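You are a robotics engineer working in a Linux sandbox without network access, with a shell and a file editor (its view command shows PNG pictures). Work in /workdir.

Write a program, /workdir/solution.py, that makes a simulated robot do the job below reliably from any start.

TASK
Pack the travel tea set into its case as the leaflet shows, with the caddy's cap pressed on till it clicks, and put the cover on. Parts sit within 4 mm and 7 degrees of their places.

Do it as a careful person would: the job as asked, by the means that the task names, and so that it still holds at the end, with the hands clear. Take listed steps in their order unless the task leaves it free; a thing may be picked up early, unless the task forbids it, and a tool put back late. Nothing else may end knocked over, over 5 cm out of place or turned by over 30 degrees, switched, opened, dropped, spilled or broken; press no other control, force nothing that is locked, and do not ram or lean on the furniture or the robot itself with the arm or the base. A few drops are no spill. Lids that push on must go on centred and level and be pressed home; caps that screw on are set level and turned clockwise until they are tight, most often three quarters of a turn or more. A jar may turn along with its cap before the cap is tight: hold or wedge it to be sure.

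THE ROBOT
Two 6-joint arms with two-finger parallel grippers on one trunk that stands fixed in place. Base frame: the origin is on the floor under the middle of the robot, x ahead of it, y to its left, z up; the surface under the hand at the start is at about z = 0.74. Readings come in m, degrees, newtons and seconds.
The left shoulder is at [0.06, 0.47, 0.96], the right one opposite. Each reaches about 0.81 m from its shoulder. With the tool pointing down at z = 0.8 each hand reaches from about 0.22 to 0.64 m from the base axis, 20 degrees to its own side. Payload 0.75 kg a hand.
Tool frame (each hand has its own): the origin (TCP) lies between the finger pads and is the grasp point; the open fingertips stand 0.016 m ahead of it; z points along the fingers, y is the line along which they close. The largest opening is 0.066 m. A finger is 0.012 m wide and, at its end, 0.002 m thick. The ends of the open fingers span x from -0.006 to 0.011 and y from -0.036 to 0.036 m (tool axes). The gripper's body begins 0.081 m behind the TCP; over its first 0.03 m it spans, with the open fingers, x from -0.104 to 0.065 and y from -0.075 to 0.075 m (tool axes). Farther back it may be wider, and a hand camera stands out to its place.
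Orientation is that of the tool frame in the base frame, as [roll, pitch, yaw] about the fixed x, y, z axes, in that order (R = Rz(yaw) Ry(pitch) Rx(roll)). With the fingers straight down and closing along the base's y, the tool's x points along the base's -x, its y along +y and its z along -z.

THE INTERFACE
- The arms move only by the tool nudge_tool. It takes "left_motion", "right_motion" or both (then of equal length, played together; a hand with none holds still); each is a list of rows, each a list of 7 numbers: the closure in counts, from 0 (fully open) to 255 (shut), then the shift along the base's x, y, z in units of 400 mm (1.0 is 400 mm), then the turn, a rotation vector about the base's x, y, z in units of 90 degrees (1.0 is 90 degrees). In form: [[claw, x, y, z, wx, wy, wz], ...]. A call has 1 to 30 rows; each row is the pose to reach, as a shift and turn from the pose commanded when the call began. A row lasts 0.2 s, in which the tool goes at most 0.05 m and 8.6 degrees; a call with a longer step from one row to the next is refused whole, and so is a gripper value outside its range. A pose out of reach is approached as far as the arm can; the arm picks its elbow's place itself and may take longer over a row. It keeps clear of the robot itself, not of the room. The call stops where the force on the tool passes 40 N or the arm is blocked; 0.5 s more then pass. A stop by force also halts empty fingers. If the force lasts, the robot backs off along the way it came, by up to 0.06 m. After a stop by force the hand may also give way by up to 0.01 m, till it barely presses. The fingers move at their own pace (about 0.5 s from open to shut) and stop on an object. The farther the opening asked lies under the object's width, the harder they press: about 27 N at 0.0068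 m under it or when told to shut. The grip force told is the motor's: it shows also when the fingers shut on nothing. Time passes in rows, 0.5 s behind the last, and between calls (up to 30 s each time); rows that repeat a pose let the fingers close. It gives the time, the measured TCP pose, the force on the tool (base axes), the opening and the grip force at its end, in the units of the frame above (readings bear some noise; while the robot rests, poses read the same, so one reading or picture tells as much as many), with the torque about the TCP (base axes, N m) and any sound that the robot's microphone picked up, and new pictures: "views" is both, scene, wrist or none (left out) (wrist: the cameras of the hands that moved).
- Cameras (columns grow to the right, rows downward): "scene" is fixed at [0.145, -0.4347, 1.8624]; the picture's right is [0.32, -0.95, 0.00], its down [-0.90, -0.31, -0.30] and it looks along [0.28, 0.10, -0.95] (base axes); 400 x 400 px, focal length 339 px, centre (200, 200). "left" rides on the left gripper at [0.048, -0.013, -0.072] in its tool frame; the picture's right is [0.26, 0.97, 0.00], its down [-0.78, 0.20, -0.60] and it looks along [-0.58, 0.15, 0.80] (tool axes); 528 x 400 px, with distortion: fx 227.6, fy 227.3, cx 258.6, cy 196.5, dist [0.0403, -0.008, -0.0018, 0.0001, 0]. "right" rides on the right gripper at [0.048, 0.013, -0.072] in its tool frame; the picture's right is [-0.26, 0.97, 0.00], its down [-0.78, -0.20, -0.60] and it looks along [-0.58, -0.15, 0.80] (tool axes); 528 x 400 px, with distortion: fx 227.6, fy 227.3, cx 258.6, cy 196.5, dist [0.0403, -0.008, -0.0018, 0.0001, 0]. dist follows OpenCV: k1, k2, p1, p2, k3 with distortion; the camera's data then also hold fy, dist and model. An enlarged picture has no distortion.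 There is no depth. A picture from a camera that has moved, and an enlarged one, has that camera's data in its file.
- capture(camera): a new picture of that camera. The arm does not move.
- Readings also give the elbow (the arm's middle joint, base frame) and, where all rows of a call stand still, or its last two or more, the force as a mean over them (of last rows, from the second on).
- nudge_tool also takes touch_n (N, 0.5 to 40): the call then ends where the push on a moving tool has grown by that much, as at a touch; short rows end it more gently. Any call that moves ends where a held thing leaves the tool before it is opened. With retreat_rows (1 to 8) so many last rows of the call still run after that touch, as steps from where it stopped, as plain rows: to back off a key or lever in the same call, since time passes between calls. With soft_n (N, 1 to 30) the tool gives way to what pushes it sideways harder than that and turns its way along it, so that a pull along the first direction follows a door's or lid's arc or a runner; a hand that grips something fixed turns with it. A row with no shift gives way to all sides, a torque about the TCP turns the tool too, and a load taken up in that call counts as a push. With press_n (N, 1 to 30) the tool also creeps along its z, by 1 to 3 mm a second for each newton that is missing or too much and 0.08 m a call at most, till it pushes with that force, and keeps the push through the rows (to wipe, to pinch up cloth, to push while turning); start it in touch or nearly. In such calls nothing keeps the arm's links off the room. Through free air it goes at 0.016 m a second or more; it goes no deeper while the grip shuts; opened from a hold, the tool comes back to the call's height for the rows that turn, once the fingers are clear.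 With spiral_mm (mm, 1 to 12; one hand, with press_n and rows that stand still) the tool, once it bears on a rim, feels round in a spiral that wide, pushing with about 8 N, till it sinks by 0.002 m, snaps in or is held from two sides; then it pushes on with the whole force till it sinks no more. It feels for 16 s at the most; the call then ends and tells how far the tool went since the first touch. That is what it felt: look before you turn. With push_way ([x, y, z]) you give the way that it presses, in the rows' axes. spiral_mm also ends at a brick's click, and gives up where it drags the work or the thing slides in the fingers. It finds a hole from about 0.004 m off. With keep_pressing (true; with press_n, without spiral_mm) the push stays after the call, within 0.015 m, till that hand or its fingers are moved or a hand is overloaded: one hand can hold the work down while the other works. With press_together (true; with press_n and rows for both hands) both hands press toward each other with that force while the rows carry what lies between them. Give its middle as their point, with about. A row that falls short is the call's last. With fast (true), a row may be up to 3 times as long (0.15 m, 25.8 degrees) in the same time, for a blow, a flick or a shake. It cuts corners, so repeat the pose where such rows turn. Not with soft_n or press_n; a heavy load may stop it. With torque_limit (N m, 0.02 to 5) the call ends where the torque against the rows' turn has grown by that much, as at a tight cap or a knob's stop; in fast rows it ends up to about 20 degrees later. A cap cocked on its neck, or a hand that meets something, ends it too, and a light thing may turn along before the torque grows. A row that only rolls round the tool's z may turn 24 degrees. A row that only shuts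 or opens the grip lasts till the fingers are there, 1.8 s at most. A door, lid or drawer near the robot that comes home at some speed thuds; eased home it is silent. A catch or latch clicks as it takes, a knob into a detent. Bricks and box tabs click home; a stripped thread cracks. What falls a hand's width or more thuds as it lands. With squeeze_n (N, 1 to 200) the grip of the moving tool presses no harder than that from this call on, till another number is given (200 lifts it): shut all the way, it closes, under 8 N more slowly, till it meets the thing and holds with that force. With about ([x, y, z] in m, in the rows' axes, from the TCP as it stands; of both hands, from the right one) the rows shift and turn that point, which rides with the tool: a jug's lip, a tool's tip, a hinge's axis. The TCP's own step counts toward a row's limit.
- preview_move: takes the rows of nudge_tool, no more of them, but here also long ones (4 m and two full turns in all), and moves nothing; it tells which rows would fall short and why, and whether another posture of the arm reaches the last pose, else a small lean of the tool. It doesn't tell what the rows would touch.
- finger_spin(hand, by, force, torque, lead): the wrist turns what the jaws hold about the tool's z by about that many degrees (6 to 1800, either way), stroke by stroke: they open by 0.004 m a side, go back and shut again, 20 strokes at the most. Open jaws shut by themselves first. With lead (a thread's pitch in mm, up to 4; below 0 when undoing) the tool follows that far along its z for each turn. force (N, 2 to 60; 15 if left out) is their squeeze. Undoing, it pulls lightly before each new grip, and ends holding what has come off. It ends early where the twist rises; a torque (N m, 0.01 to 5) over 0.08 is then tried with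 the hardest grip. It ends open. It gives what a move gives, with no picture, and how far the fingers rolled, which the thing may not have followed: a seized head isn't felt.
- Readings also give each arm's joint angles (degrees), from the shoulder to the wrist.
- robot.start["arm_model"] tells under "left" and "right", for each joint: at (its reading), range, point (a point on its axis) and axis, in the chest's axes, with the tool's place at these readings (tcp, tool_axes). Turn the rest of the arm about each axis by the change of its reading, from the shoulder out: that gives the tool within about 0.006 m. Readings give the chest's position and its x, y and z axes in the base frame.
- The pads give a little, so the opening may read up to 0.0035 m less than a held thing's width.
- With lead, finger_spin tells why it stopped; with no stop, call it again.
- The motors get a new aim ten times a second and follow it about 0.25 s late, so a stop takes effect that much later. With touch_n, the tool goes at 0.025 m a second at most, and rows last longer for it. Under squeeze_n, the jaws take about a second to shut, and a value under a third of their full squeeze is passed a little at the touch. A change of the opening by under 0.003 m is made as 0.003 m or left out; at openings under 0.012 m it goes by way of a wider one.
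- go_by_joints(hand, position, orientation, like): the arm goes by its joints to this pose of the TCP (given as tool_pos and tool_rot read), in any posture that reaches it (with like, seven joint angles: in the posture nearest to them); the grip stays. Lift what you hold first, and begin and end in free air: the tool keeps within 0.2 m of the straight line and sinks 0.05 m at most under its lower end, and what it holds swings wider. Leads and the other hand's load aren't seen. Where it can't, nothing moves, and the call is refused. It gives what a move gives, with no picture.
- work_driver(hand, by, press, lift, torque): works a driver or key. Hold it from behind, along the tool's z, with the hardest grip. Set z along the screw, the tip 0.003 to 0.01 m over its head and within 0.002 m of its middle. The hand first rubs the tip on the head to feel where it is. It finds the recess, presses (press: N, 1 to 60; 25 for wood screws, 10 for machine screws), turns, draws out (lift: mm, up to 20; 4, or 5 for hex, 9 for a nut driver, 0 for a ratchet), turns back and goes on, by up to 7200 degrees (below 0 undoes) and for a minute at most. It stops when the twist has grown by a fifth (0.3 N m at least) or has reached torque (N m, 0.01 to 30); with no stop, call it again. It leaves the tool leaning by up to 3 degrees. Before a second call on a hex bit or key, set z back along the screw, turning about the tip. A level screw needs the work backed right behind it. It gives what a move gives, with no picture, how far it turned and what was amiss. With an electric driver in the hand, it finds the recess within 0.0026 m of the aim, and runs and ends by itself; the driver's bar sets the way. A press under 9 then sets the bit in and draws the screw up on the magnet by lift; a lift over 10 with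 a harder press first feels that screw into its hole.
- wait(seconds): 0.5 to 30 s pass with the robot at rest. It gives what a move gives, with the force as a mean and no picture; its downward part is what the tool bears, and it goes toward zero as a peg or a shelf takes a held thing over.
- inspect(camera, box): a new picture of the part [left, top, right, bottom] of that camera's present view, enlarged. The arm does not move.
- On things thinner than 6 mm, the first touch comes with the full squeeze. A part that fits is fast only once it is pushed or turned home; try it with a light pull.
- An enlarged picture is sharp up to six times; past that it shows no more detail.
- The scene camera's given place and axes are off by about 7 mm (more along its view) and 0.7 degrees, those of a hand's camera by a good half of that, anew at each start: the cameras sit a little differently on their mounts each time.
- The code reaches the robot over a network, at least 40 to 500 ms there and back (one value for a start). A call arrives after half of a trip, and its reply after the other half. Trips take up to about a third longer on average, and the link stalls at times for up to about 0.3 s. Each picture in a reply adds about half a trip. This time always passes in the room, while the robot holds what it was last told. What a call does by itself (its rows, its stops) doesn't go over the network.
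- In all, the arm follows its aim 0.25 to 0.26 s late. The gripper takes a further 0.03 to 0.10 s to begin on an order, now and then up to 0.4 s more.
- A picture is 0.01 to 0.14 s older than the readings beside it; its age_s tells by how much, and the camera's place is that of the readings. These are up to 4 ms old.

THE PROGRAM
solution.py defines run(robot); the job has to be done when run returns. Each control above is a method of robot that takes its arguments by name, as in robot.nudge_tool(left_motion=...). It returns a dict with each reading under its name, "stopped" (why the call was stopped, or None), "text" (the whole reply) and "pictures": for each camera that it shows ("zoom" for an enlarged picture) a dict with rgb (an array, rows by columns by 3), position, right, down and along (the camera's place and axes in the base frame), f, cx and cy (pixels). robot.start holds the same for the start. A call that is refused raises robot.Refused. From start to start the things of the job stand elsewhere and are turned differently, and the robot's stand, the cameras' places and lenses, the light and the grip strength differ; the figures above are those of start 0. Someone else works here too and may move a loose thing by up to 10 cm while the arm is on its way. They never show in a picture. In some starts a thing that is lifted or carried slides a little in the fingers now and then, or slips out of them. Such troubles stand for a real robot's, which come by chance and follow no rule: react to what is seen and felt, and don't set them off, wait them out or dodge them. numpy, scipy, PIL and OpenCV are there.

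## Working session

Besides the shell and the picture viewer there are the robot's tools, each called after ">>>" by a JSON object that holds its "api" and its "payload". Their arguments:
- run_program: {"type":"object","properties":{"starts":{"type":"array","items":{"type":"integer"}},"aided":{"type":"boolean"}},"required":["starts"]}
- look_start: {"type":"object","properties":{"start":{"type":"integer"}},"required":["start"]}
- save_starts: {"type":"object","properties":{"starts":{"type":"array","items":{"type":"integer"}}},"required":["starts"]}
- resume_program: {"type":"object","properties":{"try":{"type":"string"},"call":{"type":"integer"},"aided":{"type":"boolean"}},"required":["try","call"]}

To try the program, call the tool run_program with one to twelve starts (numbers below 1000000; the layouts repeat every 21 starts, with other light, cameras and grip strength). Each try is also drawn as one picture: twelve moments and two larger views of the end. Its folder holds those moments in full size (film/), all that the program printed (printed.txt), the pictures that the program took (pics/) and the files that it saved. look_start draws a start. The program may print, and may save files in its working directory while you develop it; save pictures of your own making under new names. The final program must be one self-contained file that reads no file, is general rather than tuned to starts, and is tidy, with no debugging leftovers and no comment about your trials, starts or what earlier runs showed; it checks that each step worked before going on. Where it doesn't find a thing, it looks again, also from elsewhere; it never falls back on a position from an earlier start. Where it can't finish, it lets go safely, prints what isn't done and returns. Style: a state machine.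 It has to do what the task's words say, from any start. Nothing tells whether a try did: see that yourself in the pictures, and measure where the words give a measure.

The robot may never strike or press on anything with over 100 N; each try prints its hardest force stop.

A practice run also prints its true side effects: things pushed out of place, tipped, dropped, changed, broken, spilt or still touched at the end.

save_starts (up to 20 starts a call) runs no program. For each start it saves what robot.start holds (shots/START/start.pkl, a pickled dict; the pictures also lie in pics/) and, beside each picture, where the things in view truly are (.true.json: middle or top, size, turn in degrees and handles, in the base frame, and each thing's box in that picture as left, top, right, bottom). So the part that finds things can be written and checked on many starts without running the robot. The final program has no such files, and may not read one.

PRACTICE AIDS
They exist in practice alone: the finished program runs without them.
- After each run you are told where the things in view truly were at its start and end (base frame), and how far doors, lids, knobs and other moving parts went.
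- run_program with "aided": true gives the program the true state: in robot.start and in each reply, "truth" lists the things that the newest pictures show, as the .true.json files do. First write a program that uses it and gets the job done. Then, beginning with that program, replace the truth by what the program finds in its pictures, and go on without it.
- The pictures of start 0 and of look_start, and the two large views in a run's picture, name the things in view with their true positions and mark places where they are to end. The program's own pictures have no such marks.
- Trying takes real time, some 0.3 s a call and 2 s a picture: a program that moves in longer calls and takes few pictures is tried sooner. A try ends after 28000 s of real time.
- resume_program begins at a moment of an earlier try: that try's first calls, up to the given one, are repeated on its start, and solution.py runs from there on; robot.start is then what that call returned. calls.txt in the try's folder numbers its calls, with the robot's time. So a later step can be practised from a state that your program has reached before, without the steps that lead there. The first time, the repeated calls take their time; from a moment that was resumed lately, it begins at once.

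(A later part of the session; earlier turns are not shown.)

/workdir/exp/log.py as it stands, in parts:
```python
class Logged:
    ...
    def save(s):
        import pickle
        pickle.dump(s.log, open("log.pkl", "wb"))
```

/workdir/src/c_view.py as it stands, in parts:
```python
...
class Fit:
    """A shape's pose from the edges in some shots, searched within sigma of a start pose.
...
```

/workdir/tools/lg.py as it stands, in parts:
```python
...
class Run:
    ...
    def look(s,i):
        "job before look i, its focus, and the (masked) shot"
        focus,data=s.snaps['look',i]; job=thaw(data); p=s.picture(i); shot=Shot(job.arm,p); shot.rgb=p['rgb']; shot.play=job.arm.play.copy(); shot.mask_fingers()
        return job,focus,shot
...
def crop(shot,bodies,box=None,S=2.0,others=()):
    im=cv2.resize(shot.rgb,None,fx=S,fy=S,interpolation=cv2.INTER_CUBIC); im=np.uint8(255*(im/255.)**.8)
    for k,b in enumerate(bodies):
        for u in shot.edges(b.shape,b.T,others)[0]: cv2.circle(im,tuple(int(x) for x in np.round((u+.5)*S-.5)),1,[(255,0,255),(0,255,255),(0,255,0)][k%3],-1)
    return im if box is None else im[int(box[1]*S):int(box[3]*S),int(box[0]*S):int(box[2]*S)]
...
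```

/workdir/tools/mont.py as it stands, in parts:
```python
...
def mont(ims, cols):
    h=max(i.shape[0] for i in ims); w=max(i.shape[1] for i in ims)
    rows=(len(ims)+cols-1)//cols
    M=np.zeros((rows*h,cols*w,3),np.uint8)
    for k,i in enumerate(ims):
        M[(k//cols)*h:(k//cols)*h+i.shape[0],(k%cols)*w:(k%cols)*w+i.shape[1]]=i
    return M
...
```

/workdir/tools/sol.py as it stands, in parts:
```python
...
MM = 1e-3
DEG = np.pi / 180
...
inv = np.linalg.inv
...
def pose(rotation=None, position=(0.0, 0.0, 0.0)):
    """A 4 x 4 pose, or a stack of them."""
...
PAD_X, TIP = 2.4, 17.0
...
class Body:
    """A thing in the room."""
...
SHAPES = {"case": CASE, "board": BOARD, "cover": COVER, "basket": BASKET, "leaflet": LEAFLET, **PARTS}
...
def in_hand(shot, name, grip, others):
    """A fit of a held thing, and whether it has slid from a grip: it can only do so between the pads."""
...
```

```bash
cd /workdir/runs; grep -n "== cap" 024_start18/trace.txt; awk '/== cap right/{c++} c==1' 024_start18/trace.txt | head -32 | cut -c1-250; cd ../tools; python lg.py 024_start18 468 493
```

```text
217:== cap left cost 3.4 tilt 0/0 [0.31, -0.015, 0.74] t=750 cpu=84 wall=899
233:== cap right cost 0.3 tilt 0/0 seat t=815 cpu=88 wall=963
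272:== cap right cost 1.3 tilt 24/18 seat t=934 cpu=106 wall=1103
277:== cap right cost 2.3 tilt 7/40 seat t=950 cpu=112 wall=1123
282:== cap right cost 1.2 tilt 15/18 seat t=965 cpu=116 wall=1137
287:== cap right cost 12.7 tilt 41/52 seat t=1003 cpu=138 wall=1182
== cap right cost 0.3 tilt 0/0 seat t=815 cpu=88 wall=963
   look 458: 4 seen | cap 0.98 [ 2.4  1.5 -0.3] tilt 0/0 
   look 460: 3 seen | cap 0.83 [ 2.3  1.3 -0.4] tilt 0/0 
463 carry cap w=44.5 f=[ -4.9 -10.2   4.4]
   look 465: 4 seen  | held 0.92 [2.5 2.7 0.2] tilt 1/0 grip [ 0.4  0.2  0.8  0.2 -0.  -0.2]
466 line_up cap w=44.5 f=[0.7 0.3 3.4]
   look 467: 2 seen | case 0.74 [ 2.3  1.8 -0.5] tilt 0/0 yaw -0.5 | held 0.92 [ 2.3  1.2 -1.2] tilt 0/0 grip [ 0.6  0.2  0.   0.   0.1 -0.2]
   look 469: 2 seen | case 0.78 [ 2.3  2.  -0.5] tilt 0/0 yaw -0.4 | held 0.87 [ 2.4  1.5 -0.8] tilt 0/0 grip [ 0.6  0.2  0.   0.1  0.2 -0.2]
   look 471: 2 seen | case 0.79 [ 2.2  2.1 -0.5] tilt 0/0 yaw -0.5 | held 0.87 [ 2.   1.4 -1. ] tilt 0/0 grip [ 0.5  0.2  0.1  0.2  0.1 -0.2]
471 insert cap w=44.5 f=[-0.9 -0.2  3.4]
      472 miss [0.5 0.8 1.3] f [2.6 0.3 2.8] gap 14.9
      473 miss [-1.1 -0.2 -0.4] f [-11.3  -6.5   0.1] gap 13.2
      474 miss [ 0.6 -0.1 -0.4] f [-6.8 -3.9 -1.7] gap 13.1
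      475 miss [-0.2 -0.   0.8] f [2.9 1.  2.4] gap 3.9
      476 miss [-0.6 -0.3  2.1] f [-2.  -1.7  5.7] gap 0.2
   look 477: 1 seen  | held 0.92 [  0.1   2.  -37.6] tilt 11/0 grip [ -9.8   1.4 -35.3   3.2  10.6  -0.4]
      488 miss [-0.2 -0.   2.7] f [-15.8  -9.6  -0.3] gap -25.3
488 release cap w=44.5 f=[-15.8  -9.6  -0.3]
   look 492: 3 seen | cap 0.74 [-56.5 -35.2  42. ] tilt 0/123 
492 accept cap w=57.5 f=[-18.6 -11.1  -1.7]
492 press cap w=57.5 f=[-18.6 -11.1  -1.7]
      495 miss [-0.8 -0.6 -1. ] f [3.  2.5 2.9] 
      505 miss [-0.3  0.2  0.7] f [ 5.9  2.5 -0.3] 
      506 miss [-0.2 -0.4  0.5] f [-2. -1. -5.] 
   look 508: 2 seen | cap 0.68 [-55.9 -35.5  41.4] tilt 0/123 
508 accept cap w=65.9 f=[ 3.1  2.9 -4.2]
508 press cap w=65.9 f=[ 3.1  2.9 -4.2]
      511 miss [ 0.9 -2.   0.7] f [1.3 2.8 3.5] 
      512 miss [-0.2 -0.4 -1.5] f [-11.9  -7.3   0.3] 
      521 miss [-1.3 -0.6  0.9] f [ 4.4  1.5 -1. ] 
      522 miss [ 0.  -0.7  0.4] f [-0.6 -0.3 -5.5] 
   look 524: 1 seen | cap UNSEEN [-56.8 -35.5  41.4] tilt 0/124 
468 line_up r 3 d [ 2.  9. 22.] [ 1. -2.  1.] p [ 539.3 -233.3  851.6] q [28. 43. 64. -6. 73. 15.] f [-0. -1. -7.] w44.5  
469 capture line_up
470 line_up r 4 d [ -3.  -5. -31.] [-1.  2. -0.] p [ 540.2 -233.3  839.4] q [28. 44. 65. -6. 71. 15.] f [-1. -0.  3.] w44.5  
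471 capture line_up
472 insert r 3 d [-1.  2. -3.] [-0. -0.  0.] p [ 540.3 -232.3  837.4] q [28. 44. 65. -6. 71. 15.] f [3. 0. 3.] w44.5  
473 insert r 3 d [ 3. -1.  2.] [ 0. -0. -0.] p [ 538.8 -233.4  835.7] q [28. 44. 65. -6. 71. 15.] f [-11.  -6.   0.] w44.5  
474 insert r 3 d [3. 2. 8.] [ 1. -1.  0.] p [ 540.5 -233.2  835.7] q [28. 44. 65. -6. 71. 15.] f [-7. -4. -2.] w44.5  
475 insert r 5 d [ -5.  -3. -21.] [-1.  1. -0.] p [ 539.7 -233.1  826.4] q [28. 45. 65. -6. 70. 15.] f [3. 1. 2.] w44.5  
476 insert r 4 d [-0.  0. -5.] [0. 0. 0.] p [ 539.2 -233.3  822.7] q [28. 45. 66. -6. 69. 15.] f [-2. -2.  6.] w44.5  
477 capture insert
478 insert r 4 d [11.  6. 40.] [-6.  8. -2.] p [ 547.7 -229.6  856. ] q [29. 56. 39. -7. 96. 15.] f [-20. -10.  -2.] w44.5  
479 insert r 3 d [ 2. -4. -3.] [ 0. -0. -1.] p [ 547.9 -229.6  853.3] q [29. 57. 38. -7. 96. 15.] f [-16.  -8.   0.] w44.5  
480 insert r 3 d [ 0.  0. -3.] [ 0. -0.  0.] p [ 550.  -229.   852.8] q [29. 57. 38. -7. 96. 15.] f [-5. -3.  1.] w44.5  
481 insert r 3 d [-3. -2. -7.] [-0.  1. -0.] p [ 548.4 -229.7  846.3] q [29. 57. 39. -7. 95. 15.] f [4. 2. 3.] w44.5  
482 insert r 3 d [3. 1. 1.] [ 0. -1.  0.] p [ 549.1 -229.3  844.7] q [29. 57. 39. -7. 95. 15.] f [-16.  -8.  -0.] w44.5  
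483 insert r 3 d [-1. -0. -5.] [-0.  0.  0.] p [ 550.5 -228.9  841.1] q [29. 57. 40. -7. 94. 15.] f [5. 3. 2.] w44.5  
484 insert r 3 d [ 1.  0. -1.] [ 0. -0. -0.] p [ 549.8 -229.2  837.7] q [29. 58. 39. -7. 94. 15.] f [-19. -11.   0.] w44.5  
485 insert r 3 d [-1. -1.  0.] [0. 0. 0.] p [ 548.7 -229.8  833.2] q [29. 58. 40. -7. 93. 15.] f [14.  7. -0.] w44.5  
486 insert r 3 d [ -1.  -1. -10.] [-0.  1.  0.] p [ 548.6 -229.9  830. ] q [29. 58. 41. -7. 93. 15.] f [13.  7.  4.] w44.5  
487 insert r 3 d [3. 2. 1.] [ 0. -1. -0.] p [ 549.5 -229.   830.1] q [29. 58. 40. -7. 93. 15.] f [-17.  -8.   2.] w44.5  
488 insert r 3 d [-1.  3.  7.] [ 0. -0.  0.] p [ 549.3 -229.   832.8] q [29. 58. 40. -7. 94. 15.] f [-16. -10.  -0.] w44.5  
489 release r 3 d [-0. -0.  3.] [-0.  0.  0.] p [ 548.4 -229.4  833.6] q [29. 58. 39. -7. 94. 15.] f [-13.  -7.  -2.] w44.5  
490 release r 2 d [0. 0. 0.] [0. 0. 0.] p [ 548.4 -229.1  833.7] q [29. 58. 39. -7. 94. 15.] f [-10.  -6.  -1.] w57.5  
491 release r 9 d [-3.  3. 45.] [-0.  0. -1.] p [ 547.4 -226.2  882.6] q [ 29.  57.  33.  -7. 102.  15.] f [-19. -11.  -2.] w57.5  
492 capture check
493 press r 2 d [0. 0. 0.] [0. 0. 0.] p [ 547.7 -225.9  882.6] q [ 29.  57.  33.  -7. 102.  15.] f [-11.  -7.  -0.] w0.0  
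```

```bash
cd /workdir/tools; cat > r33.py <<'E'
from lg import *
ims=[]
for run,i in (('024_start1',552),('024_start18',477)):
    R=Run(run); j,focus,shot=R.look(i); S=j.scene
    shape, start = SHAPES['cap'], shot.tool @ inv(j.grasped)
    pads = shot.tool @ pose(None, (PAD_X * MM, 0.0, 0.012))
    others=S.others('cap')
    firm = Fit([shot], shape, start, np.r_[1.2 * MM, 0.4 * MM, 1.2 * MM, 1.2 * DEG, 1.5 * DEG, 0.5 * DEG], others, pads)
    fit,slid=in_hand(shot,'cap',j.grasped,others)
    print(firm.support,firm.count,fit.support,fit.count,slid)
    ims.append(crop(shot,[Body('cap',shape,firm.T),Body('cap',shape,fit.T)],(150,80,400,330),3,others))
save('../out/m1.png',mont(ims,2))
E
python r33.py; cat ../src/c_view.py
```

```text
0.8016877488076833 93 0.9355137613190763 35 True
0.8295699210214469 95 0.9195820573285649 38 True
# ---------------------------------------------------------------- pictures and edge fitting

GAMMA, CLOSE_BY = 2.2, 0.15


def camera_pose(picture):
    u, _, v = np.linalg.svd(np.stack([picture["right"], picture["down"], picture["along"]], 1))
    return pose(u @ v, picture["position"])


def read(image, uv):
    if uv.ndim == 2:
        return read(image, uv[None])[0]
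    uv = uv.astype(np.float32)
    return cv2.remap(image, uv[..., 0], uv[..., 1], cv2.INTER_LINEAR)


class Shot:
    """A hand camera's picture, with the joint readings and the opening that go with it."""

    def __init__(self, arm, picture):
        self.arm, self.fingers, self.play, self.cached = arm, fingers(arm.width), np.zeros(6), (None, None)
        self.q = joints(arm.given_base, camera_pose(picture) @ inv(arm.given_mount))
        self.focal = np.float32([picture["f"], picture["fy"]])
        self.centre = np.float32([picture["cx"], picture["cy"]]) - 0.5
        self.distortion = np.float32(picture["dist"])
        self.light = cv2.GaussianBlur(picture["rgb"].astype(np.float32) ** GAMMA, (0, 0), 0.7)
        self.colour, self.paints = np.log(self.light ** (1 / GAMMA) + 12) @ TINTS, {}
        self.open = np.zeros(self.light.shape[:2], np.uint8)
        self.open[2:-2, 2:-2] = 255

    @property
    def tool(self):
        q = self.q + self.arm.offset + self.play
        key = q.tobytes() + self.arm.base.tobytes()
        if key != self.cached[0]:
            self.cached = key, chain(self.arm.base, q)[0]
        return self.cached[1]

    @property
    def camera(self):
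        return self.tool @ self.arm.mount

    def mask(self, shape, T):
        """Leave out the pixels that a shape hides, and return them."""
        mask = np.zeros_like(self.open)
        for piece in shape.pieces:
            hull = cv2.convexHull(self.pixels(apply(inv(self.camera) @ T, piece.points)).astype(np.float32))
            cv2.fillConvexPoly(mask, np.round(hull).astype(np.int32), 255)
        self.open[cv2.dilate(mask, np.ones((7, 7))) > 0] = 0
        return mask

    def mask_fingers(self):
        """Leave out the fingers, and take their grey as the colour reference."""
        inside = self.colour[cv2.erode(self.mask(self.fingers, self.tool), np.ones((9, 9))) > 0]
        self.colour -= np.median(inside[inside[:, 0] <= np.percentile(inside[:, 0], 75)], axis=0)

    def painted(self, paints):
        """A picture of how well each pixel fits any of some paints (0 to 255)."""
        for name in set(paints) - set(self.paints):
            off = np.square((self.colour - PAINTS[name][:3]) / PAINTS[name][3:]) @ np.float32([1, 1, 1]) / 7
            self.paints[name] = (255 / (1 + off * off * off)).astype(np.uint8)
        return functools.reduce(np.maximum, (self.paints[name] for name in paints))

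    def pixels(self, P):
        """Pixel places of points given in the camera's frame."""
        depth = np.maximum(P[..., 2], MM)
        x, y = np.clip(P[..., 0] / depth, -9, 9), np.clip(P[..., 1] / depth, -9, 9)
        k1, k2, p1, p2, k3 = self.distortion
        r = np.minimum(x * x + y * y, 3.0)
        gain = 1 + r * (k1 + r * (k2 + r * k3)) + 2 * p1 * y + 2 * p2 * x
        return np.stack([x * gain + p2 * r, y * gain + p1 * r], -1) * self.focal + self.centre

    def shows(self, points):
        """Which points of the room lie in the open part of the picture."""
        uv = self.pixels(apply(inv(self.camera), points)).round().astype(int)
        return self.open[np.clip(uv[..., 1], 0, len(self.open) - 1), np.clip(uv[..., 0], 0, len(self.open[0]) - 1)] > 0

    def samples(self, shape, T, others):
        """A shape's visible drawn edges, and its silhouettes where they keep clear of those."""
        camera, fallen = self.camera, lean(T) > 35 * DEG
        seen, eye = inv(camera) @ T, apply(inv(T), camera[:3, 3])
        parts = [lip(shape.fine, eye) if fallen or norm(eye - shape.middle) < CLOSE_BY else shape.edges]
        for piece, count, low, high in shape.outlines:
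            P, tangents = piece.outline(eye, count)
            parts.append(np.c_[P, tangents, np.zeros(count)][fallen | (P[:, 2] > low * MM) & (P[:, 2] < high * MM)])
        rows = np.concatenate(parts)
        some = np.flatnonzero(self.shows(apply(T, rows[:, :3])))
        some = some[~hidden(camera[:3, 3], apply(T, rows[some, :3]), [Body("", shape.walls, T)], -0.6 * MM)]
        P, drawn = apply(seen, rows[some, :3]), some < len(parts[0])
        uv = self.pixels(P)
        apart = norm(uv[:, None] - uv[drawn], axis=2).min(1, initial=np.inf)
        rows = rows[some[drawn | (apart > 3 + 0.4 / np.maximum(P[:, 2], 0.05))]]
        return rows[~hidden(camera[:3, 3], apply(T, rows[:, :3]), others, 1.5 * MM)]

    def edges(self, shape, T, others):
        """A shape's visible edge samples: pixel, normal, band half width, and slope by pose."""
        inside = [Body(body.name, body.shape, T @ body.T) for body in shape.contents]
        rows = self.samples(shape, T, [*others, *inside])
        for body, placed in zip(shape.contents, inside):
            own = self.samples(body.shape, placed.T, [*others, Body("", shape, T), *(set(inside) - {placed})])
            rows = np.r_[rows, np.c_[apply(body.T, own[:, :3]), own[:, 3:6] @ body.T[:3, :3].T, own[:, 6]]]
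        T = inv(self.camera) @ T
        P = apply(T, rows[:, :3])
        uv = self.pixels(P)
        tangent = unit(self.pixels(P + 1e-4 * rows[:, 3:6] @ T[:3, :3].T) - uv)
        normal = np.stack([tangent[:, 1], -tangent[:, 0]], 1)
        slope = np.stack([((self.pixels(P + 1e-5 * T[:3, k]) - uv) * normal).sum(1) / 1e-5 for k in range(3)], 1)
        return uv, normal, rows[:, 6] * norm(slope, axis=1), np.c_[slope, np.cross(rows[:, :3], slope)]

    def response(self, uv, normal, band, offsets):
        """How much like an edge, or like a bright band, the picture is along each normal."""
        tangent = normal[:, None, ::-1] * [-1, 1]
        at = uv[:, None] + offsets[:, None] * normal[:, None]

        def colours(by):
            there = at + by[:, None, None] * normal[:, None]
            return sum(read(self.light, there + k * tangent) for k in (-1, 0, 1)) / 3

        reach = np.where(band > 0, band * 1.3 + 1.2, 1.0)
        before, after = colours(-reach), colours(reach)
        level = GAMMA * ((before + after).mean(1, keepdims=True) / 2 + 16 ** GAMMA)
        strength = norm((after - before) / level, axis=2)
        strength[(band[:, None] < 0) & ((after - before).sum(2) > 0)] *= 0.2
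        if (band > 0).any():
            middle = (colours(-0.4 * band) + colours(0.4 * band)) / 2
            rise, fall = (np.maximum((middle - side) / level @ np.float32([0.3, 0.45, 0.75]), 0) for side in (before, after))
            strength = np.where(band[:, None] > 0, np.minimum(rise, fall) + 0.3 * np.sqrt(rise * fall), strength)
        sides = reach[:, None, None] * normal[:, None]
        return strength * (read(self.open, at - sides) > 250) * (read(self.open, at + sides) > 250)


def hidden(eye, P, bodies, margin):
    """Which points lie behind any of the bodies, grown by a margin, as seen from an eye."""
    result = np.zeros(len(P), bool)
    far = norm(P - eye, axis=1)
    rays = (P - eye) / far[:, None]
    for body in bodies:
        middle = body.middle - eye
        nearest = rays @ middle
        half = np.sqrt(np.maximum((body.shape.size + 3 * MM) ** 2 - (middle @ middle - nearest ** 2), 0))
        end = np.minimum(nearest + half, far - (MM if margin < 0 else 5 * MM))
        some = np.flatnonzero((half > 0) & (end > nearest - half) & ~result)
        if len(some):
            at = end[some, None] - np.linspace(0, 1, 16) ** 1.7 * (end - nearest + half)[some, None]
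            result[some] = body.gap(eye + rays[some, None] * at[..., None]).min(1) < margin
    return result


class Fit:
    """A shape's pose from the edges in some shots, searched within sigma of a start pose.

    sigma is in the shape's own axes, or in those of a pivot. information is the weight of the
    result and support the share of edges that agree with it.
    """

    DRAWS = np.random.default_rng(0).normal(size=(600, 6)) * np.linspace(0, 1.3, 600)[:, None] ** 0.5

    def __init__(self, shots, shape, start, sigma, others=(), pivot=None):
        self.T, self.information, self.support, self.count = start, np.zeros((6, 6)), 0.0, 0
        self.root = frame_twists(start if pivot is None else pivot, start) * sigma
        for search in (2.2, 0.7, 0.0, 0.0):
            seen = [(shot, shot.edges(shape, self.T, others)) for shot in shots]
            seen = [(shot, edges) for shot, edges in seen if len(edges[0]) > 7]
            self.count = sum(len(edges[0]) for _, edges in seen)
            if self.count < 12:
                self.support = 0.0
                return
            J = np.concatenate([edges[3] for _, edges in seen])
            width = np.clip(search * np.percentile(norm(J @ self.root, axis=1), 80), 3.0, 30.0)
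            offsets = np.arange(-np.ceil(width) - 1, np.ceil(width) + 1.1, 0.5)
            strength = np.concatenate([shot.response(*edges[:3], offsets) for shot, edges in seen]).astype(np.float32)
            x = self._search(strength, offsets, J, self.root * search / 2.2) if width > 3.0 else np.zeros(6)
            self.T = self.T @ exp6(self._refine(strength, offsets, J, log6(inv(start) @ self.T), x))

    def _search(self, strength, offsets, J, root):
        """The small pose change that lays the most samples on edges, by random search."""
        centre, every = np.zeros(6), np.arange(len(J))
        for scale in (1.0, 0.45, 0.2):
            merit = cv2.GaussianBlur(strength / (strength + 0.15), (0, 1), sigmaX=max(1.0, 0.33 * offsets[-1] * scale))
            trials = centre + self.DRAWS * scale
            index = np.clip(np.round((trials @ (J @ root).T - offsets[0]) * 2).astype(int), 0, len(offsets) - 1)
            centre = trials[(merit[every, index].mean(1) - 0.001 * (trials ** 2).sum(1)).argmax()]
        return root @ centre

    def _refine(self, strength, offsets, J, strayed, x):
        """Robust least squares on the nearest strong edge of each sample."""
        a, b, c = strength[:, :-2], strength[:, 1:-1], strength[:, 2:]
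        peak = np.where((b >= a) & (b > c) & (b > 0.04) & (a > 0) & (c > 0), b / (b + 0.15), 0.0)
        place = offsets[1:-1] + 0.25 * np.clip((a - c) / np.minimum(a - 2 * b + c, -1e-6), -1, 1)
        stiffness, every = inv(self.root @ self.root.T), np.arange(len(J))
        blur = np.hypot(0.9, 0.3 * MM * norm(J[:, :3], axis=1))[:, None]
        place, J = place / blur, J / blur
        for tolerance in np.geomspace(max(1.5, offsets[-1] / 5), 1.2, 5):
            miss = place - (J @ x)[:, None]
            best = (peak ** 2 * np.exp(-0.5 * (miss / (1.5 * tolerance)) ** 2)).argmax(1)
            miss, found = miss[every, best], peak[every, best]
            weight = min(1.0, 60 / len(J)) / 0.5 ** 2 * found / (1 + (miss / tolerance) ** 2) ** 2
            self.information = J.T @ (J * weight[:, None])
            x = x + np.linalg.solve(self.information + stiffness, J.T @ (weight * miss) - stiffness @ (strayed + x))
        self.support = float(np.mean(np.minimum(found / 0.4, 1) * np.exp(-0.5 * miss ** 2)))
        return x


def agreement(shots, patch, poses, others, unseen):
    """For each pose, the share of a patch's visible points that show its paint, or unseen if none shows."""
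    points, normals, paints, poses = np.float32(patch[0]), np.float32(patch[1]), patch[2], np.float32(poses)
    P, N = apply(poses, points), normals @ np.swapaxes(poses[:, :3, :3], 1, 2)
    middles, size = P.mean(1), norm(points - points.mean(0), axis=1).max()
    agreed, seen = np.zeros((2, len(poses)))
    for shot in shots:
        camera = shot.camera.astype(np.float32)
        C = (middles - camera[:3, 3]) @ camera[:3, :3]
        some = np.flatnonzero((np.abs(C[:, :2]) < C[:, 2:] * [1.2, 0.9] + 1.5 * size).all(1))
        if len(some):
            rays = P[some] - camera[:3, 3]
            far = np.einsum("ijk,ijk->ij", rays, rays)
            facing = -np.einsum("ijk,ijk->ij", rays, N[some]) / np.sqrt(far)
            uv = shot.pixels((rays.reshape(-1, 3) @ camera[:3, :3]).reshape(rays.shape))
            weight = (read(shot.open, uv) > 250) * np.clip(3 * facing - 0.3, 0, 1) / (0.3 + far / 0.09)
            if others and weight.any():
                weight[weight > 0] *= ~hidden(camera[:3, 3], P[some][weight > 0], others, 1.5 * MM)
            agreed[some] += (weight * read(shot.painted(paints), uv)).mean(1) / 255
            seen[some] += weight.mean(1)
    return (agreed + 0.08 * unseen) / (seen + 0.08)


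def likeness(shots, patches, poses, others=()):
    """For each pose, how well the colours in the shots agree with some patches (0 to 1).
    Of many poses, only the better ones are tried on the later patches."""
    score, left = np.ones(len(poses)), np.arange(len(poses))
    for later, patch in enumerate(patches):
        left = left[np.argsort(-score[left])[:max(300, len(left) // 5)]] if later else left
        for chunk in np.array_split(left, len(left) // 8000 + 1):
            score[chunk] *= agreement(shots, patch, poses[chunk], others, 0.45 if later else 0.25) + 0.05
    result = np.zeros(len(poses))
    result[left] = score[left] ** (1 / len(patches)) - 0.05
    return result
```

View /workdir/out/m1.png

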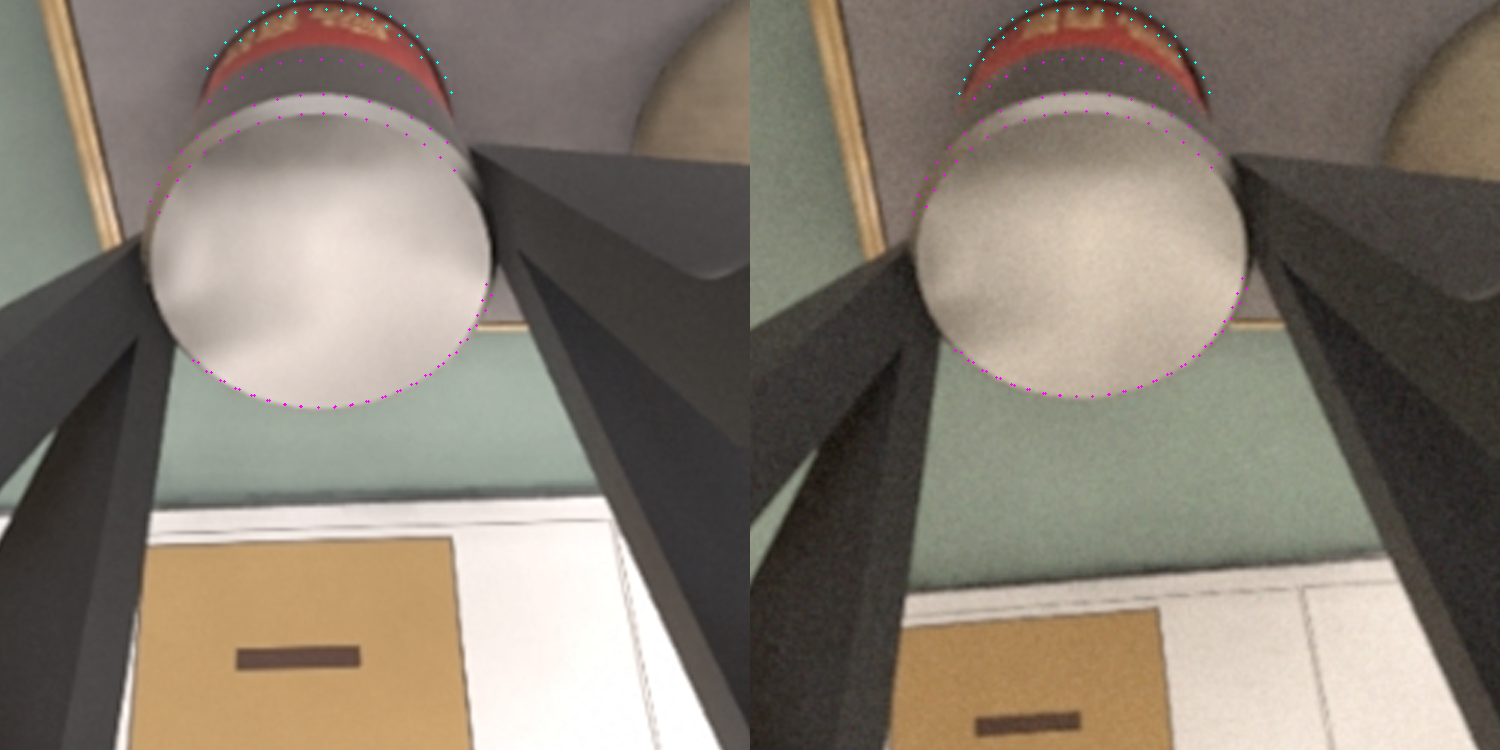

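```bash
cd /workdir/runs; for s in 14 16 37 1; do echo "### $s"; awk '/== (green|white|black|blue) cup/{exit} {print}' 024_start$s/trace.txt | grep -v "miss" | cut -c1-200 | head -60; done
```

```text
### 14
0 survey None w=66.1 f=[ 0.4  0.2 -1.2]
== scoop left cost 5.5 tilt 0/0 [0.385, -0.015, 0.74] t=79 cpu=45 wall=265
   look 45: 6 seen | scoop 0.86 [-1.3 -3.2 -0.6] tilt 40/0 yaw -1.1 
== scoop left cost 10.5 tilt 11/9 [0.359, 0.073, 0.751] t=129 cpu=47 wall=301
   look 48: 7 seen | scoop 0.92 [-0.3 -3.3  0.2] tilt 0/0 yaw -1.0 
== scoop left cost 5.4 tilt 0/0 [0.385, -0.015, 0.74] t=135 cpu=49 wall=310
   look 51: 7 seen | scoop 0.76 [-2.9 -2.9  0.4] tilt 45/0 yaw -1.2 
== scoop left cost 10.7 tilt 9/10 [0.359, 0.072, 0.752] t=141 cpu=51 wall=322
   look 54: 7 seen | scoop 0.79 [-0.9 -3.  -0.8] tilt 43/0 yaw -0.9 
   look 56: 4 seen | scoop 0.73 [ -1.   -4.7 -10.7] tilt 41/0 yaw -0.8 
56 make_room scoop w=42.0 f=[ 1.2 -1.5  3.2]
56 search scoop w=42.0 f=[ 1.2 -1.5  3.2]
   look 60: 5 seen LOST {'scoop'}  
   look 62: 3 seen LOST {'scoop'}  
   look 64: 3 seen LOST {'scoop'}  
== scoop left cost 5.1 tilt 0/0 [0.37, -0.015, 0.74] t=171 cpu=60 wall=362
   look 69: 7 seen | scoop 0.77 [-3.5 -2.6  0.5] tilt 45/0 yaw -1.2 
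== scoop left cost 10.7 tilt 9/10 [0.359, 0.072, 0.752] t=183 cpu=62 wall=373
   look 72: 7 seen | scoop 0.82 [-1.9 -5.5 -2.7] tilt 43/0 yaw -0.3 
   look 74: 4 seen | scoop 0.71 [-1.9 -2.4 -5.8] tilt 42/0 yaw -0.9 
77 carry scoop w=20.6 f=[ 3.5 -4.2  4.4]
   look 79: 6 seen  | held -1.00 [-3.7 -2.7 -7. ] tilt 41/3 yaw 7.6 grip [-0.6 -1.9 -0.9  0.1 -0.1  7.4]
81 line_up scoop w=20.3 f=[-5.4  9.5  0.3]
   look 82: 6 seen  | held -1.00 [-4.6 -4.5 -6.2] tilt 45/2 yaw 8.1 grip [ 0. -0.  0. -0. -0. -0.]
   look 84: 3 seen  | held -1.00 [-4.5 -5.1 -6.3] tilt 45/2 yaw 8.0 grip [ 0. -0.  0. -0. -0. -0.]
84 set_down scoop w=20.3 f=[-0.6 -1.   2.6]
86 release scoop w=20.3 f=[-5.   6.7  2.5]
   look 90: 7 seen | scoop 0.93 [-4.  -3.   0.1] tilt 0/0 yaw -0.4 
== scoop right cost 0.4 tilt 9/9 seat t=225 cpu=68 wall=428
   look 98: 7 seen | scoop 0.92 [-4.4 -3.6  0.3] tilt 0/0 yaw -0.4 
   look 100: 6 seen | scoop 0.91 [-4.1 -3.5  0.3] tilt 0/0 yaw -0.5 
103 carry scoop w=20.6 f=[-3.7 -6.   1.7]
   look 105: 4 seen  | held 0.86 [-3.2 -4.4  0.2] tilt 0/1 yaw -0.8 grip [ 1.6  0.2  0.4  0.1 -0.2 -0.4]
107 line_up scoop w=20.6 f=[10.1 11.3 -2.2]
   look 108: 3 seen | case 0.89 [-4.7 -3.8 -0.6] tilt 0/0 yaw -0.6 | held 0.85 [-5.1 -4.7 -0.9] tilt 1/1 yaw -0.4 grip [ 1.5 -0.   0.5 -0.3 -0.4 -0.3]
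   look 110: 2 seen | case 0.86 [-4.6 -3.9 -0.6] tilt 0/0 yaw -0.6 | held 0.80 [-4.4 -3.9 -0.7] tilt 0/1 yaw -0.4 grip [ 1.5 -0.1  0.8 -0.6 -0.4 -0.3]
   look 112: 2 seen | case 0.79 [-4.6 -3.5 -0.5] tilt 0/0 yaw -0.5 | held 0.84 [-4.  -3.7 -0.3] tilt 1/1 yaw -0.0 grip [ 2.2 -0.   0.6 -0.  -0.7 -0.4]
112 insert scoop w=20.6 f=[1.5 0.3 3.1]
   look 117: 2 seen  | held 0.86 [-3.2 -3.8 -1.3] tilt 3/3 yaw -0.3 grip [ 2.  -0.   0.5 -0.   1.4 -0.3]
   look 121: 2 seen  | held 0.84 [-4.1 -3.4 -0.7] tilt 1/1 yaw -0.5 grip [ 1.9 -0.1  0.8 -0.3  2.1 -0. ]
121 release scoop w=20.6 f=[3.1 3.7 5.5]
   look 125: 3 seen | scoop 0.94 [-4.4 -4.2 -1.1] tilt 0/0 yaw -0.4 
125 accept scoop w=33.9 f=[ 8.3  9.  -5.2]
### 16
0 survey None w=66.0 f=[0.6 0.7 0.2]
== scoop right cost 9.7 tilt 4/4 [0.385, 0.018, 0.749] t=84 cpu=37 wall=237
   look 42: 3 seen | scoop 0.95 [ 3.2 -0.7 -1.8] tilt 39/42 yaw 0.9 
== scoop left cost 9.1 tilt 8/7 [0.385, 0.02, 0.751] t=122 cpu=39 wall=262
   look 50: 7 seen | scoop 0.94 [ 3.1 -0.9 -0.6] tilt 40/42 yaw 0.7 
   look 52: 4 seen | scoop 0.88 [ 2.9 -0.5 -0.5] tilt 40/42 yaw 0.7 
55 carry scoop w=21.9 f=[-2.5  4.7  2.8]
   look 57: 5 seen  | held 0.75 [ 3.  -0.1 -4. ] tilt 44/36 yaw -0.7 grip [-1.2  2.7 -2.1  4.3  3.   0.6]
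60 line_up scoop w=21.9 f=[-5.1  7.4 -0.3]
   look 61: 7 seen  | held 0.81 [1.5 0.1 0.9] tilt 32/30 yaw 0.4 grip [-0.4  0.2  2.7 -3.1 -0.6  0.5]
   look 63: 5 seen  | held 0.78 [ 0.8  0.8 -0.3] tilt 39/38 yaw 0.8 grip [-0.3  0.2  2.5 -3.  -0.6  0.4]
63 set_down scoop w=21.9 f=[-10.1  16.9   2.6]
65 release scoop w=21.9 f=[-1.   1.4  5.6]
   look 69: 7 seen | scoop 0.70 [ 1.2 -3.1 -1.5] tilt 0/42 yaw 0.1 
== scoop right cost 0.2 tilt 0/0 seat t=188 cpu=45 wall=330
   look 76: 8 seen | scoop 0.81 [ 0.7 -0.5 -4.3] tilt 38/42 yaw 0.4 
== scoop right cost 9.5 tilt 7/6 [0.306, -0.195, 0.743] t=211 cpu=48 wall=353
   look 79: 8 seen | scoop 0.85 [ 0.3 -0.  -3.7] tilt 38/42 yaw 0.1 
   look 81: 5 seen | scoop 0.84 [-0.5 -0.  -3.6] tilt 38/42 yaw 0.2 
84 carry scoop w=21.9 f=[ -9.3 -12.    2.9]
   look 86: 8 seen  | held 0.84 [-0.9  0.2  0.8] tilt 35/34 yaw 0.4 grip [ 0.9  0.2  6.1 -3.5 -4.2 -1. ]
87 line_up scoop w=21.9 f=[ 7.7  7.8 -3. ]
   look 88: 3 seen  | held 0.83 [ 0.9 -2.4  0.7] tilt 37/37 yaw 0.1 grip [ 0.8  0.2  6.1 -3.5 -4.2 -0.9]
   look 90: 3 seen  | held 0.84 [ 0.3 -2.   0.7] tilt 38/37 yaw -0.1 grip [ 1.   0.2  5.9 -3.8 -4.3 -0.7]
90 set_down scoop w=21.9 f=[0.7 2.3 3. ]
92 release scoop w=21.9 f=[-8.9 -7.4 12.1]
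   look 96: 4 seen | scoop 0.89 [-0.5 -0.1 -1.2] tilt 40/42 yaw 0.2 
== scoop right cost 8.7 tilt 0/0 [0.32, 0.045, 0.751] t=252 cpu=53 wall=402
   look 101: 5 seen | scoop 0.87 [-0.1 -0.4 -1.4] tilt 40/42 yaw 0.2 
   look 103: 4 seen | scoop 0.89 [ 0.1 -0.4 -1.6] tilt 40/42 yaw 0.3 
107 carry scoop w=20.7 f=[1.5 2.2 0.6]
   look 109: 2 seen  | held 0.74 [ 0.7 -2.4 -1.3] tilt 44/46 yaw 0.1 grip [-1.3  2.6  1.9  4.1 -0.2  0.1]
110 line_up scoop w=20.7 f=[ -8.  -17.8  -1.2]
   look 111: 5 seen  | held 0.75 [-1.  -0.8 -1. ] tilt 41/42 yaw 0.2 grip [-1.4  2.7  1.8  4.4 -0.2  0.1]
   look 113: 1 seen  | held 0.70 [ 0.3 -0.7 -0.7] tilt 40/42 yaw 0.1 grip [-1.4  2.8  1.4  4.4  0.1  0.2]
113 set_down scoop w=20.7 f=[1.7 2.8 3.5]
115 release scoop w=5.1 f=[ -9.1 -16.7   4.1]
   look 119: 2 seen | scoop UNSEEN [-13.3  -2.4  -1.9] tilt 0/42 yaw -1.0 
== scoop right cost 9.2 tilt 7/6 [0.306, -0.195, 0.743] t=297 cpu=60 wall=456
   look 125: 5 seen | scoop 0.84 [-1.9 -0.6 -2.9] tilt 39/42 yaw -0.2 
   look 127: 4 seen | scoop 0.87 [-1.9 -0.8 -1.5] tilt 41/42 yaw -0.2 
131 carry scoop w=21.9 f=[1.1 2.3 0.6]
   look 133: 3 seen  | held 0.85 [-1.4 -1.4 -0.6] tilt 38/36 yaw -0.0 grip [-1.6  0.1  2.4 -3.1 -1.5  0.1]
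134 line_up scoop w=21.9 f=[ 8.   8.2 -2.6]
   look 135: 3 seen  | held 0.83 [ 0.5 -1.8  0.1] tilt 38/36 yaw 0.2 grip [-1.7  0.   2.4 -3.5 -1.5  0.2]
   look 137: 3 seen  | held 0.81 [ 0.2 -2.9 -1.1] tilt 37/37 yaw 0.1 grip [-1.7  0.   1.8 -4.  -1.1  0.3]
137 set_down scoop w=21.9 f=[0.3 2.  3.4]
139 release scoop w=21.9 f=[-7.  -7.5  8.4]
   look 143: 5 seen | scoop 0.91 [-0.2 -1.1  0. ] tilt 0/0 yaw -0.0 
== scoop right cost 0.2 tilt 0/0 seat t=347 cpu=65 wall=504
   look 148: 5 seen | scoop 0.96 [ 0.  -1.1 -0. ] tilt 0/0 yaw -0.1 
   look 150: 4 seen | scoop 0.96 [ 0.2 -1.  -0.1] tilt 0/0 yaw -0.1 
153 carry scoop w=20.7 f=[-4.7 -3.4  3.2]
   look 155: 3 seen  | held 0.91 [ 1.2 -2.1 -1.1] tilt 0/0 yaw 0.5 grip [-1.8 -0.   1.2 -0.3  0.6 -0.4]
156 line_up scoop w=20.7 f=[-8.8 -4.6 -0.4]
   look 157: 3 seen | case 0.88 [ 0.7  0.2 -0.3] tilt 0/0 yaw -0.1 | held 0.90 [ 1.1 -1.  -0.6] tilt 1/1 yaw -0.1 grip [-1.7  0.1  1.4  0.3  0.5 -0.4]
   look 159: 3 seen | case 0.90 [ 0.4  0.  -0.3] tilt 0/0 yaw -0.0 | held 0.92 [ 1.6 -1.3 -0.7] tilt 0/0 yaw 0.0 grip [-1.6  0.   1.4  0.1  0.4 -0.4]
   look 161: 2 seen | case 0.89 [ 0.3  0.1 -0.3] tilt 0/0 yaw 0.1 | held 0.90 [ 1.4 -1.1 -0.9] tilt 0/0 yaw 0.2 grip [-1.5  0.   1.4  0.1  0.4 -0.4]
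161 insert scoop w=20.7 f=[0.9 0.9 2.8]
   look 165: 3 seen  | held 0.90 [ 1.  -0.7 -0.6] tilt 0/0 yaw 0.3 grip [-1.4  0.1  1.3  0.2  0.2 -0.4]
### 37
0 survey None w=66.0 f=[-0.7  0.9 -0.1]
== scoop left cost 9.8 tilt 5/5 [0.385, 0.02, 0.752] t=70 cpu=35 wall=228
   look 45: 5 seen | scoop 0.87 [ 4.4 -0.7 -0.9] tilt 45/42 yaw 0.4 
   look 47: 5 seen | scoop 0.88 [ 4.1 -0.6 -0.6] tilt 44/42 yaw 0.4 
52 withdraw scoop w=42.0 f=[-0.1 -2.2  3.1]
   look 54: 5 seen | scoop 0.62 [28.5  0.7  6.3] tilt 44/0 yaw -2.6 
== scoop left cost 10.7 tilt 14/10 [0.385, 0.02, 0.752] t=131 cpu=38 wall=270
   look 58: 5 seen | scoop 0.62 [30.   1.8  6.8] tilt 44/0 yaw -2.7 
   look 60: 3 seen | scoop 0.70 [30.4  1.9  6.4] tilt 43/0 yaw -3.1 
64 withdraw scoop w=41.7 f=[ 1.3 -3.4  0. ]
   look 66: 5 seen | scoop 0.62 [57.3 12.  20.2] tilt 43/0 yaw -3.9 
== scoop left cost 11.5 tilt 4/3 [0.4, 0.02, 0.751] t=151 cpu=42 wall=293
   look 70: 5 seen LOST {'scoop'} | scoop UNSEEN [57.4 11.8 20.3] tilt 43/0 yaw -3.9 
== scoop right cost 0.2 tilt 0/0 seat t=160 cpu=44 wall=302
   look 77: 3 seen | scoop 0.94 [ 4.9 -1.3  0.1] tilt 0/0 yaw 0.7 
   look 79: 2 seen | scoop 0.90 [ 5.1 -1.1  0.1] tilt 0/0 yaw 0.8 
84 carry scoop w=20.7 f=[1.3 0.8 0.3]
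   look 86: 2 seen  | held 0.90 [ 5.7 -1.6 -0.1] tilt 0/1 yaw 0.6 grip [-2.2 -0.  -1.4 -0.1  0.1 -0. ]
88 line_up scoop w=20.7 f=[ 7.7  6.  -4.1]
   look 89: 3 seen | case 0.89 [ 7.1 -0.1 -0.4] tilt 0/0 yaw -0.1 | held 0.91 [ 8.1 -0.7 -0.9] tilt 0/1 yaw -0.1 grip [-2.1  0.1 -1.3  0.2 -0.1 -0.1]
   look 91: 3 seen | case 0.87 [ 7.2  0.1 -0.4] tilt 0/0 yaw -0.2 | held 0.91 [ 8.1 -0.9 -1.4] tilt 0/1 yaw -0.1 grip [-2.1  0.1 -1.4  0.   0.1 -0.1]
   look 93: 3 seen | case 0.87 [ 7.2  0.3 -0.4] tilt 0/0 yaw -0.1 | held 0.89 [ 8.8 -0.2 -1.4] tilt 0/1 yaw 0.7 grip [-1.9  0.1 -1.4  0.1 -0.1 -0.1]
93 insert scoop w=20.7 f=[2.2 0.5 2.7]
   look 97: 3 seen  | held 0.93 [ 7.  -1.3 -1.1] tilt 2/1 yaw 1.1 grip [-4.4  0.2 -1.1  0.8  1.   0.2]
97 release scoop w=20.7 f=[-8.4 -5.9  5.4]
   look 101: 4 seen | scoop 0.95 [ 6.4 -1.8  0. ] tilt 2/0 yaw 0.9 
101 accept scoop w=33.8 f=[-1.  -1.5 -5.7]
### 1
0 survey None w=66.0 f=[-0.1  0.1 -0.6]
== scoop right cost 1.9 tilt 18/18 seat t=70 cpu=42 wall=243
   look 43: 4 seen | scoop 0.87 [-0.8  2.  -0.2] tilt 0/0 yaw -0.0 
   look 45: 5 seen | scoop 0.87 [-0.4  1.6 -0.2] tilt 0/0 yaw -0.0 
50 carry scoop w=20.7 f=[ -7.7 -21.9   2.8]
   look 52: 6 seen  | held 0.77 [-2.   1.6  0.1] tilt 0/0 yaw -0.2 grip [-1.7 -0.1  0.5 -0.2 -0.1  0.1]
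54 line_up scoop w=20.7 f=[1.6 1.7 4.5]
   look 55: 2 seen | case 0.87 [-0.4  1.9 -0.6] tilt 0/0 yaw 0.3 | held 0.74 [ 0.6  1.7 -0.8] tilt 1/1 yaw 0.6 grip [-1.9  0.3 -0.7  0.1  0.4  0.3]
   look 57: 2 seen | case 0.80 [-0.8  1.2 -0.5] tilt 0/0 yaw 0.4 | held 0.78 [ 0.3  1.1 -1.8] tilt 1/1 yaw 0.6 grip [-1.9  0.  -0.1 -0.2  0.1  0.2]
   look 59: 2 seen | case 0.81 [-0.6  1.3 -0.5] tilt 0/0 yaw 0.4 | held 0.91 [ -5.    4.3 -27.8] tilt 10/1 yaw 1.6 grip [-13.5   1.6 -26.4   7.2   7.4  -0.4]
59 carry scoop w=20.7 f=[0.7 0.7 3.7]
   look 61: 2 seen  | held 0.63 [ -5.    3.1 -27.9] tilt 9/1 yaw 0.9 grip [-0.2 -0.   0.8  0.  -2.4 -0.6]
62 line_up scoop w=20.7 f=[ 8.3  5.7 -1.8]
   look 63: 1 seen | case 0.79 [-0.7  1.4 -0.5] tilt 0/0 yaw 0.5 | held -1.00 [ -1.3  -0.2 -27.1] tilt 0/9 yaw 1.4 grip [-0.2 -0.   0.8  0.  -2.4 -0.6]
63 retry scoop w=20.7 f=[ 8.3  5.7 -1.8]
63 carry scoop w=20.7 f=[ 8.3  5.7 -1.8]
   look 64: 1 seen  | held -1.00 [ -1.3   0.8 -27.1] tilt 0/9 yaw 1.4 grip [-0.2 -0.   0.8  0.  -2.4 -0.6]
65 line_up scoop w=20.7 f=[-8.7 -5.3  0.4]
   look 66: 1 seen | case 0.78 [-0.5  1.6 -0.5] tilt 0/0 yaw 0.5 | held -1.00 [ -1.5  -0.2 -27.1] tilt 0/10 yaw 1.6 grip [-0.2 -0.   0.8  0.  -2.4 -0.6]
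66 retry scoop w=20.7 f=[-8.7 -5.3  0.4]
66 carry scoop w=20.7 f=[-8.7 -5.3  0.4]
   look 67: 1 seen  | held -1.00 [ -1.4  -0.1 -28.1] tilt 0/10 yaw 1.6 grip [-0.2 -0.   0.8  0.  -2.4 -0.6]
68 line_up scoop w=20.7 f=[-5.8 -3.6 -2. ]
   look 69: 1 seen | case 0.75 [-0.7  1.8 -0.5] tilt 0/0 yaw 0.5 | held -1.00 [ -1.7  -0.1 -27.7] tilt 0/9 yaw 1.6 grip [-0.2 -0.   0.8  0.  -2.4 -0.6]
69 retry scoop w=20.7 f=[-5.8 -3.6 -2. ]
69 carry scoop w=20.7 f=[-5.8 -3.6 -2. ]
   look 70: 1 seen  | held -1.00 [ -1.7  -0.1 -27.6] tilt 0/9 yaw 1.6 grip [ 0.  0.  0.  0. -0.  0.]
71 line_up scoop w=20.7 f=[ 6.7  6.6 -1. ]
   look 72: 1 seen LOST {'white cup'}  | held -1.00 [ -1.5  -0.2 -27.2] tilt 0/9 yaw 2.1 grip [ 0.  0.  0.  0. -0.  0.]
   look 74: 1 seen LOST {'white cup'}  | held -1.00 [ -1.4  -0.  -27.2] tilt 0/9 yaw 1.8 grip [ 0.  0.  0.  0. -0.  0.]
74 set_down scoop w=20.7 f=[1.4 1.8 3.3]
76 release scoop w=20.7 f=[0.2 1.9 3.8]
   look 80: 3 seen LOST {'white cup'} | scoop 0.95 [-0.3  2.2  0.1] tilt 0/0 yaw 0.0 
80 search white cup w=33.8 f=[ 5.5  6.9 -4.4]
   look 84: 4 seen LOST {'white cup'}  
   look 86: 3 seen LOST {'white cup'}  
   look 88: 4 seen LOST {'white cup'}  
== scoop right cost 0.1 tilt 0/0 seat t=178 cpu=58 wall=367
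   look 92: 4 seen | scoop 0.96 [-0.4  1.8  0.1] tilt 0/0 yaw 0.0 
   look 94: 3 seen | scoop 0.96 [-0.3  1.8  0.1] tilt 0/0 yaw 0.0 
97 carry scoop w=20.7 f=[1.4 1.3 2.6]
   look 99: 2 seen  | held 0.89 [-0.3  2.4 -0.8] tilt 1/0 yaw 0.1 grip [ 0.3 -0.1 -0.7 -0.8  0.4 -0.2]
100 line_up scoop w=20.7 f=[-9.9 -7.   0.8]
   look 101: 2 seen | case 0.88 [-0.7  1.4 -0.5] tilt 0/0 yaw 0.3 | held 0.86 [-0.   2.4 -0.6] tilt 1/1 yaw 0.2 grip [ 0.3 -0.   0.  -0.1  0.4 -0.2]
   look 103: 3 seen | case 0.84 [-0.5  1.3 -0.5] tilt 0/0 yaw 0.3 | held 0.92 [-0.   3.  -0.5] tilt 1/0 yaw 0.1 grip [ 0.6 -0.1 -0.3 -0.6 -0.1 -0.3]
   look 105: 3 seen | case 0.76 [-0.6  1.  -0.4] tilt 0/0 yaw 0.3 | held 0.91 [ 0.2  2.8 -1.1] tilt 1/0 yaw 0.5 grip [ 0.1 -0.  -0.6 -0.4  0.4 -0.3]
105 insert scoop w=20.7 f=[0.6 1.7 3.4]
   look 111: 3 seen  | held 0.91 [ 0.4 -0.1 -0. ] tilt 1/0 yaw 0.7 grip [-2.   0.   0.2  0.3  1.5  0.2]
111 release scoop w=20.7 f=[4.  4.9 7. ]
   look 115: 3 seen | scoop 0.96 [-0.2  0.2 -0.1] tilt 2/0 yaw -0.2 
115 accept scoop w=33.8 f=[-0.8 -0.2 -6.6]
```

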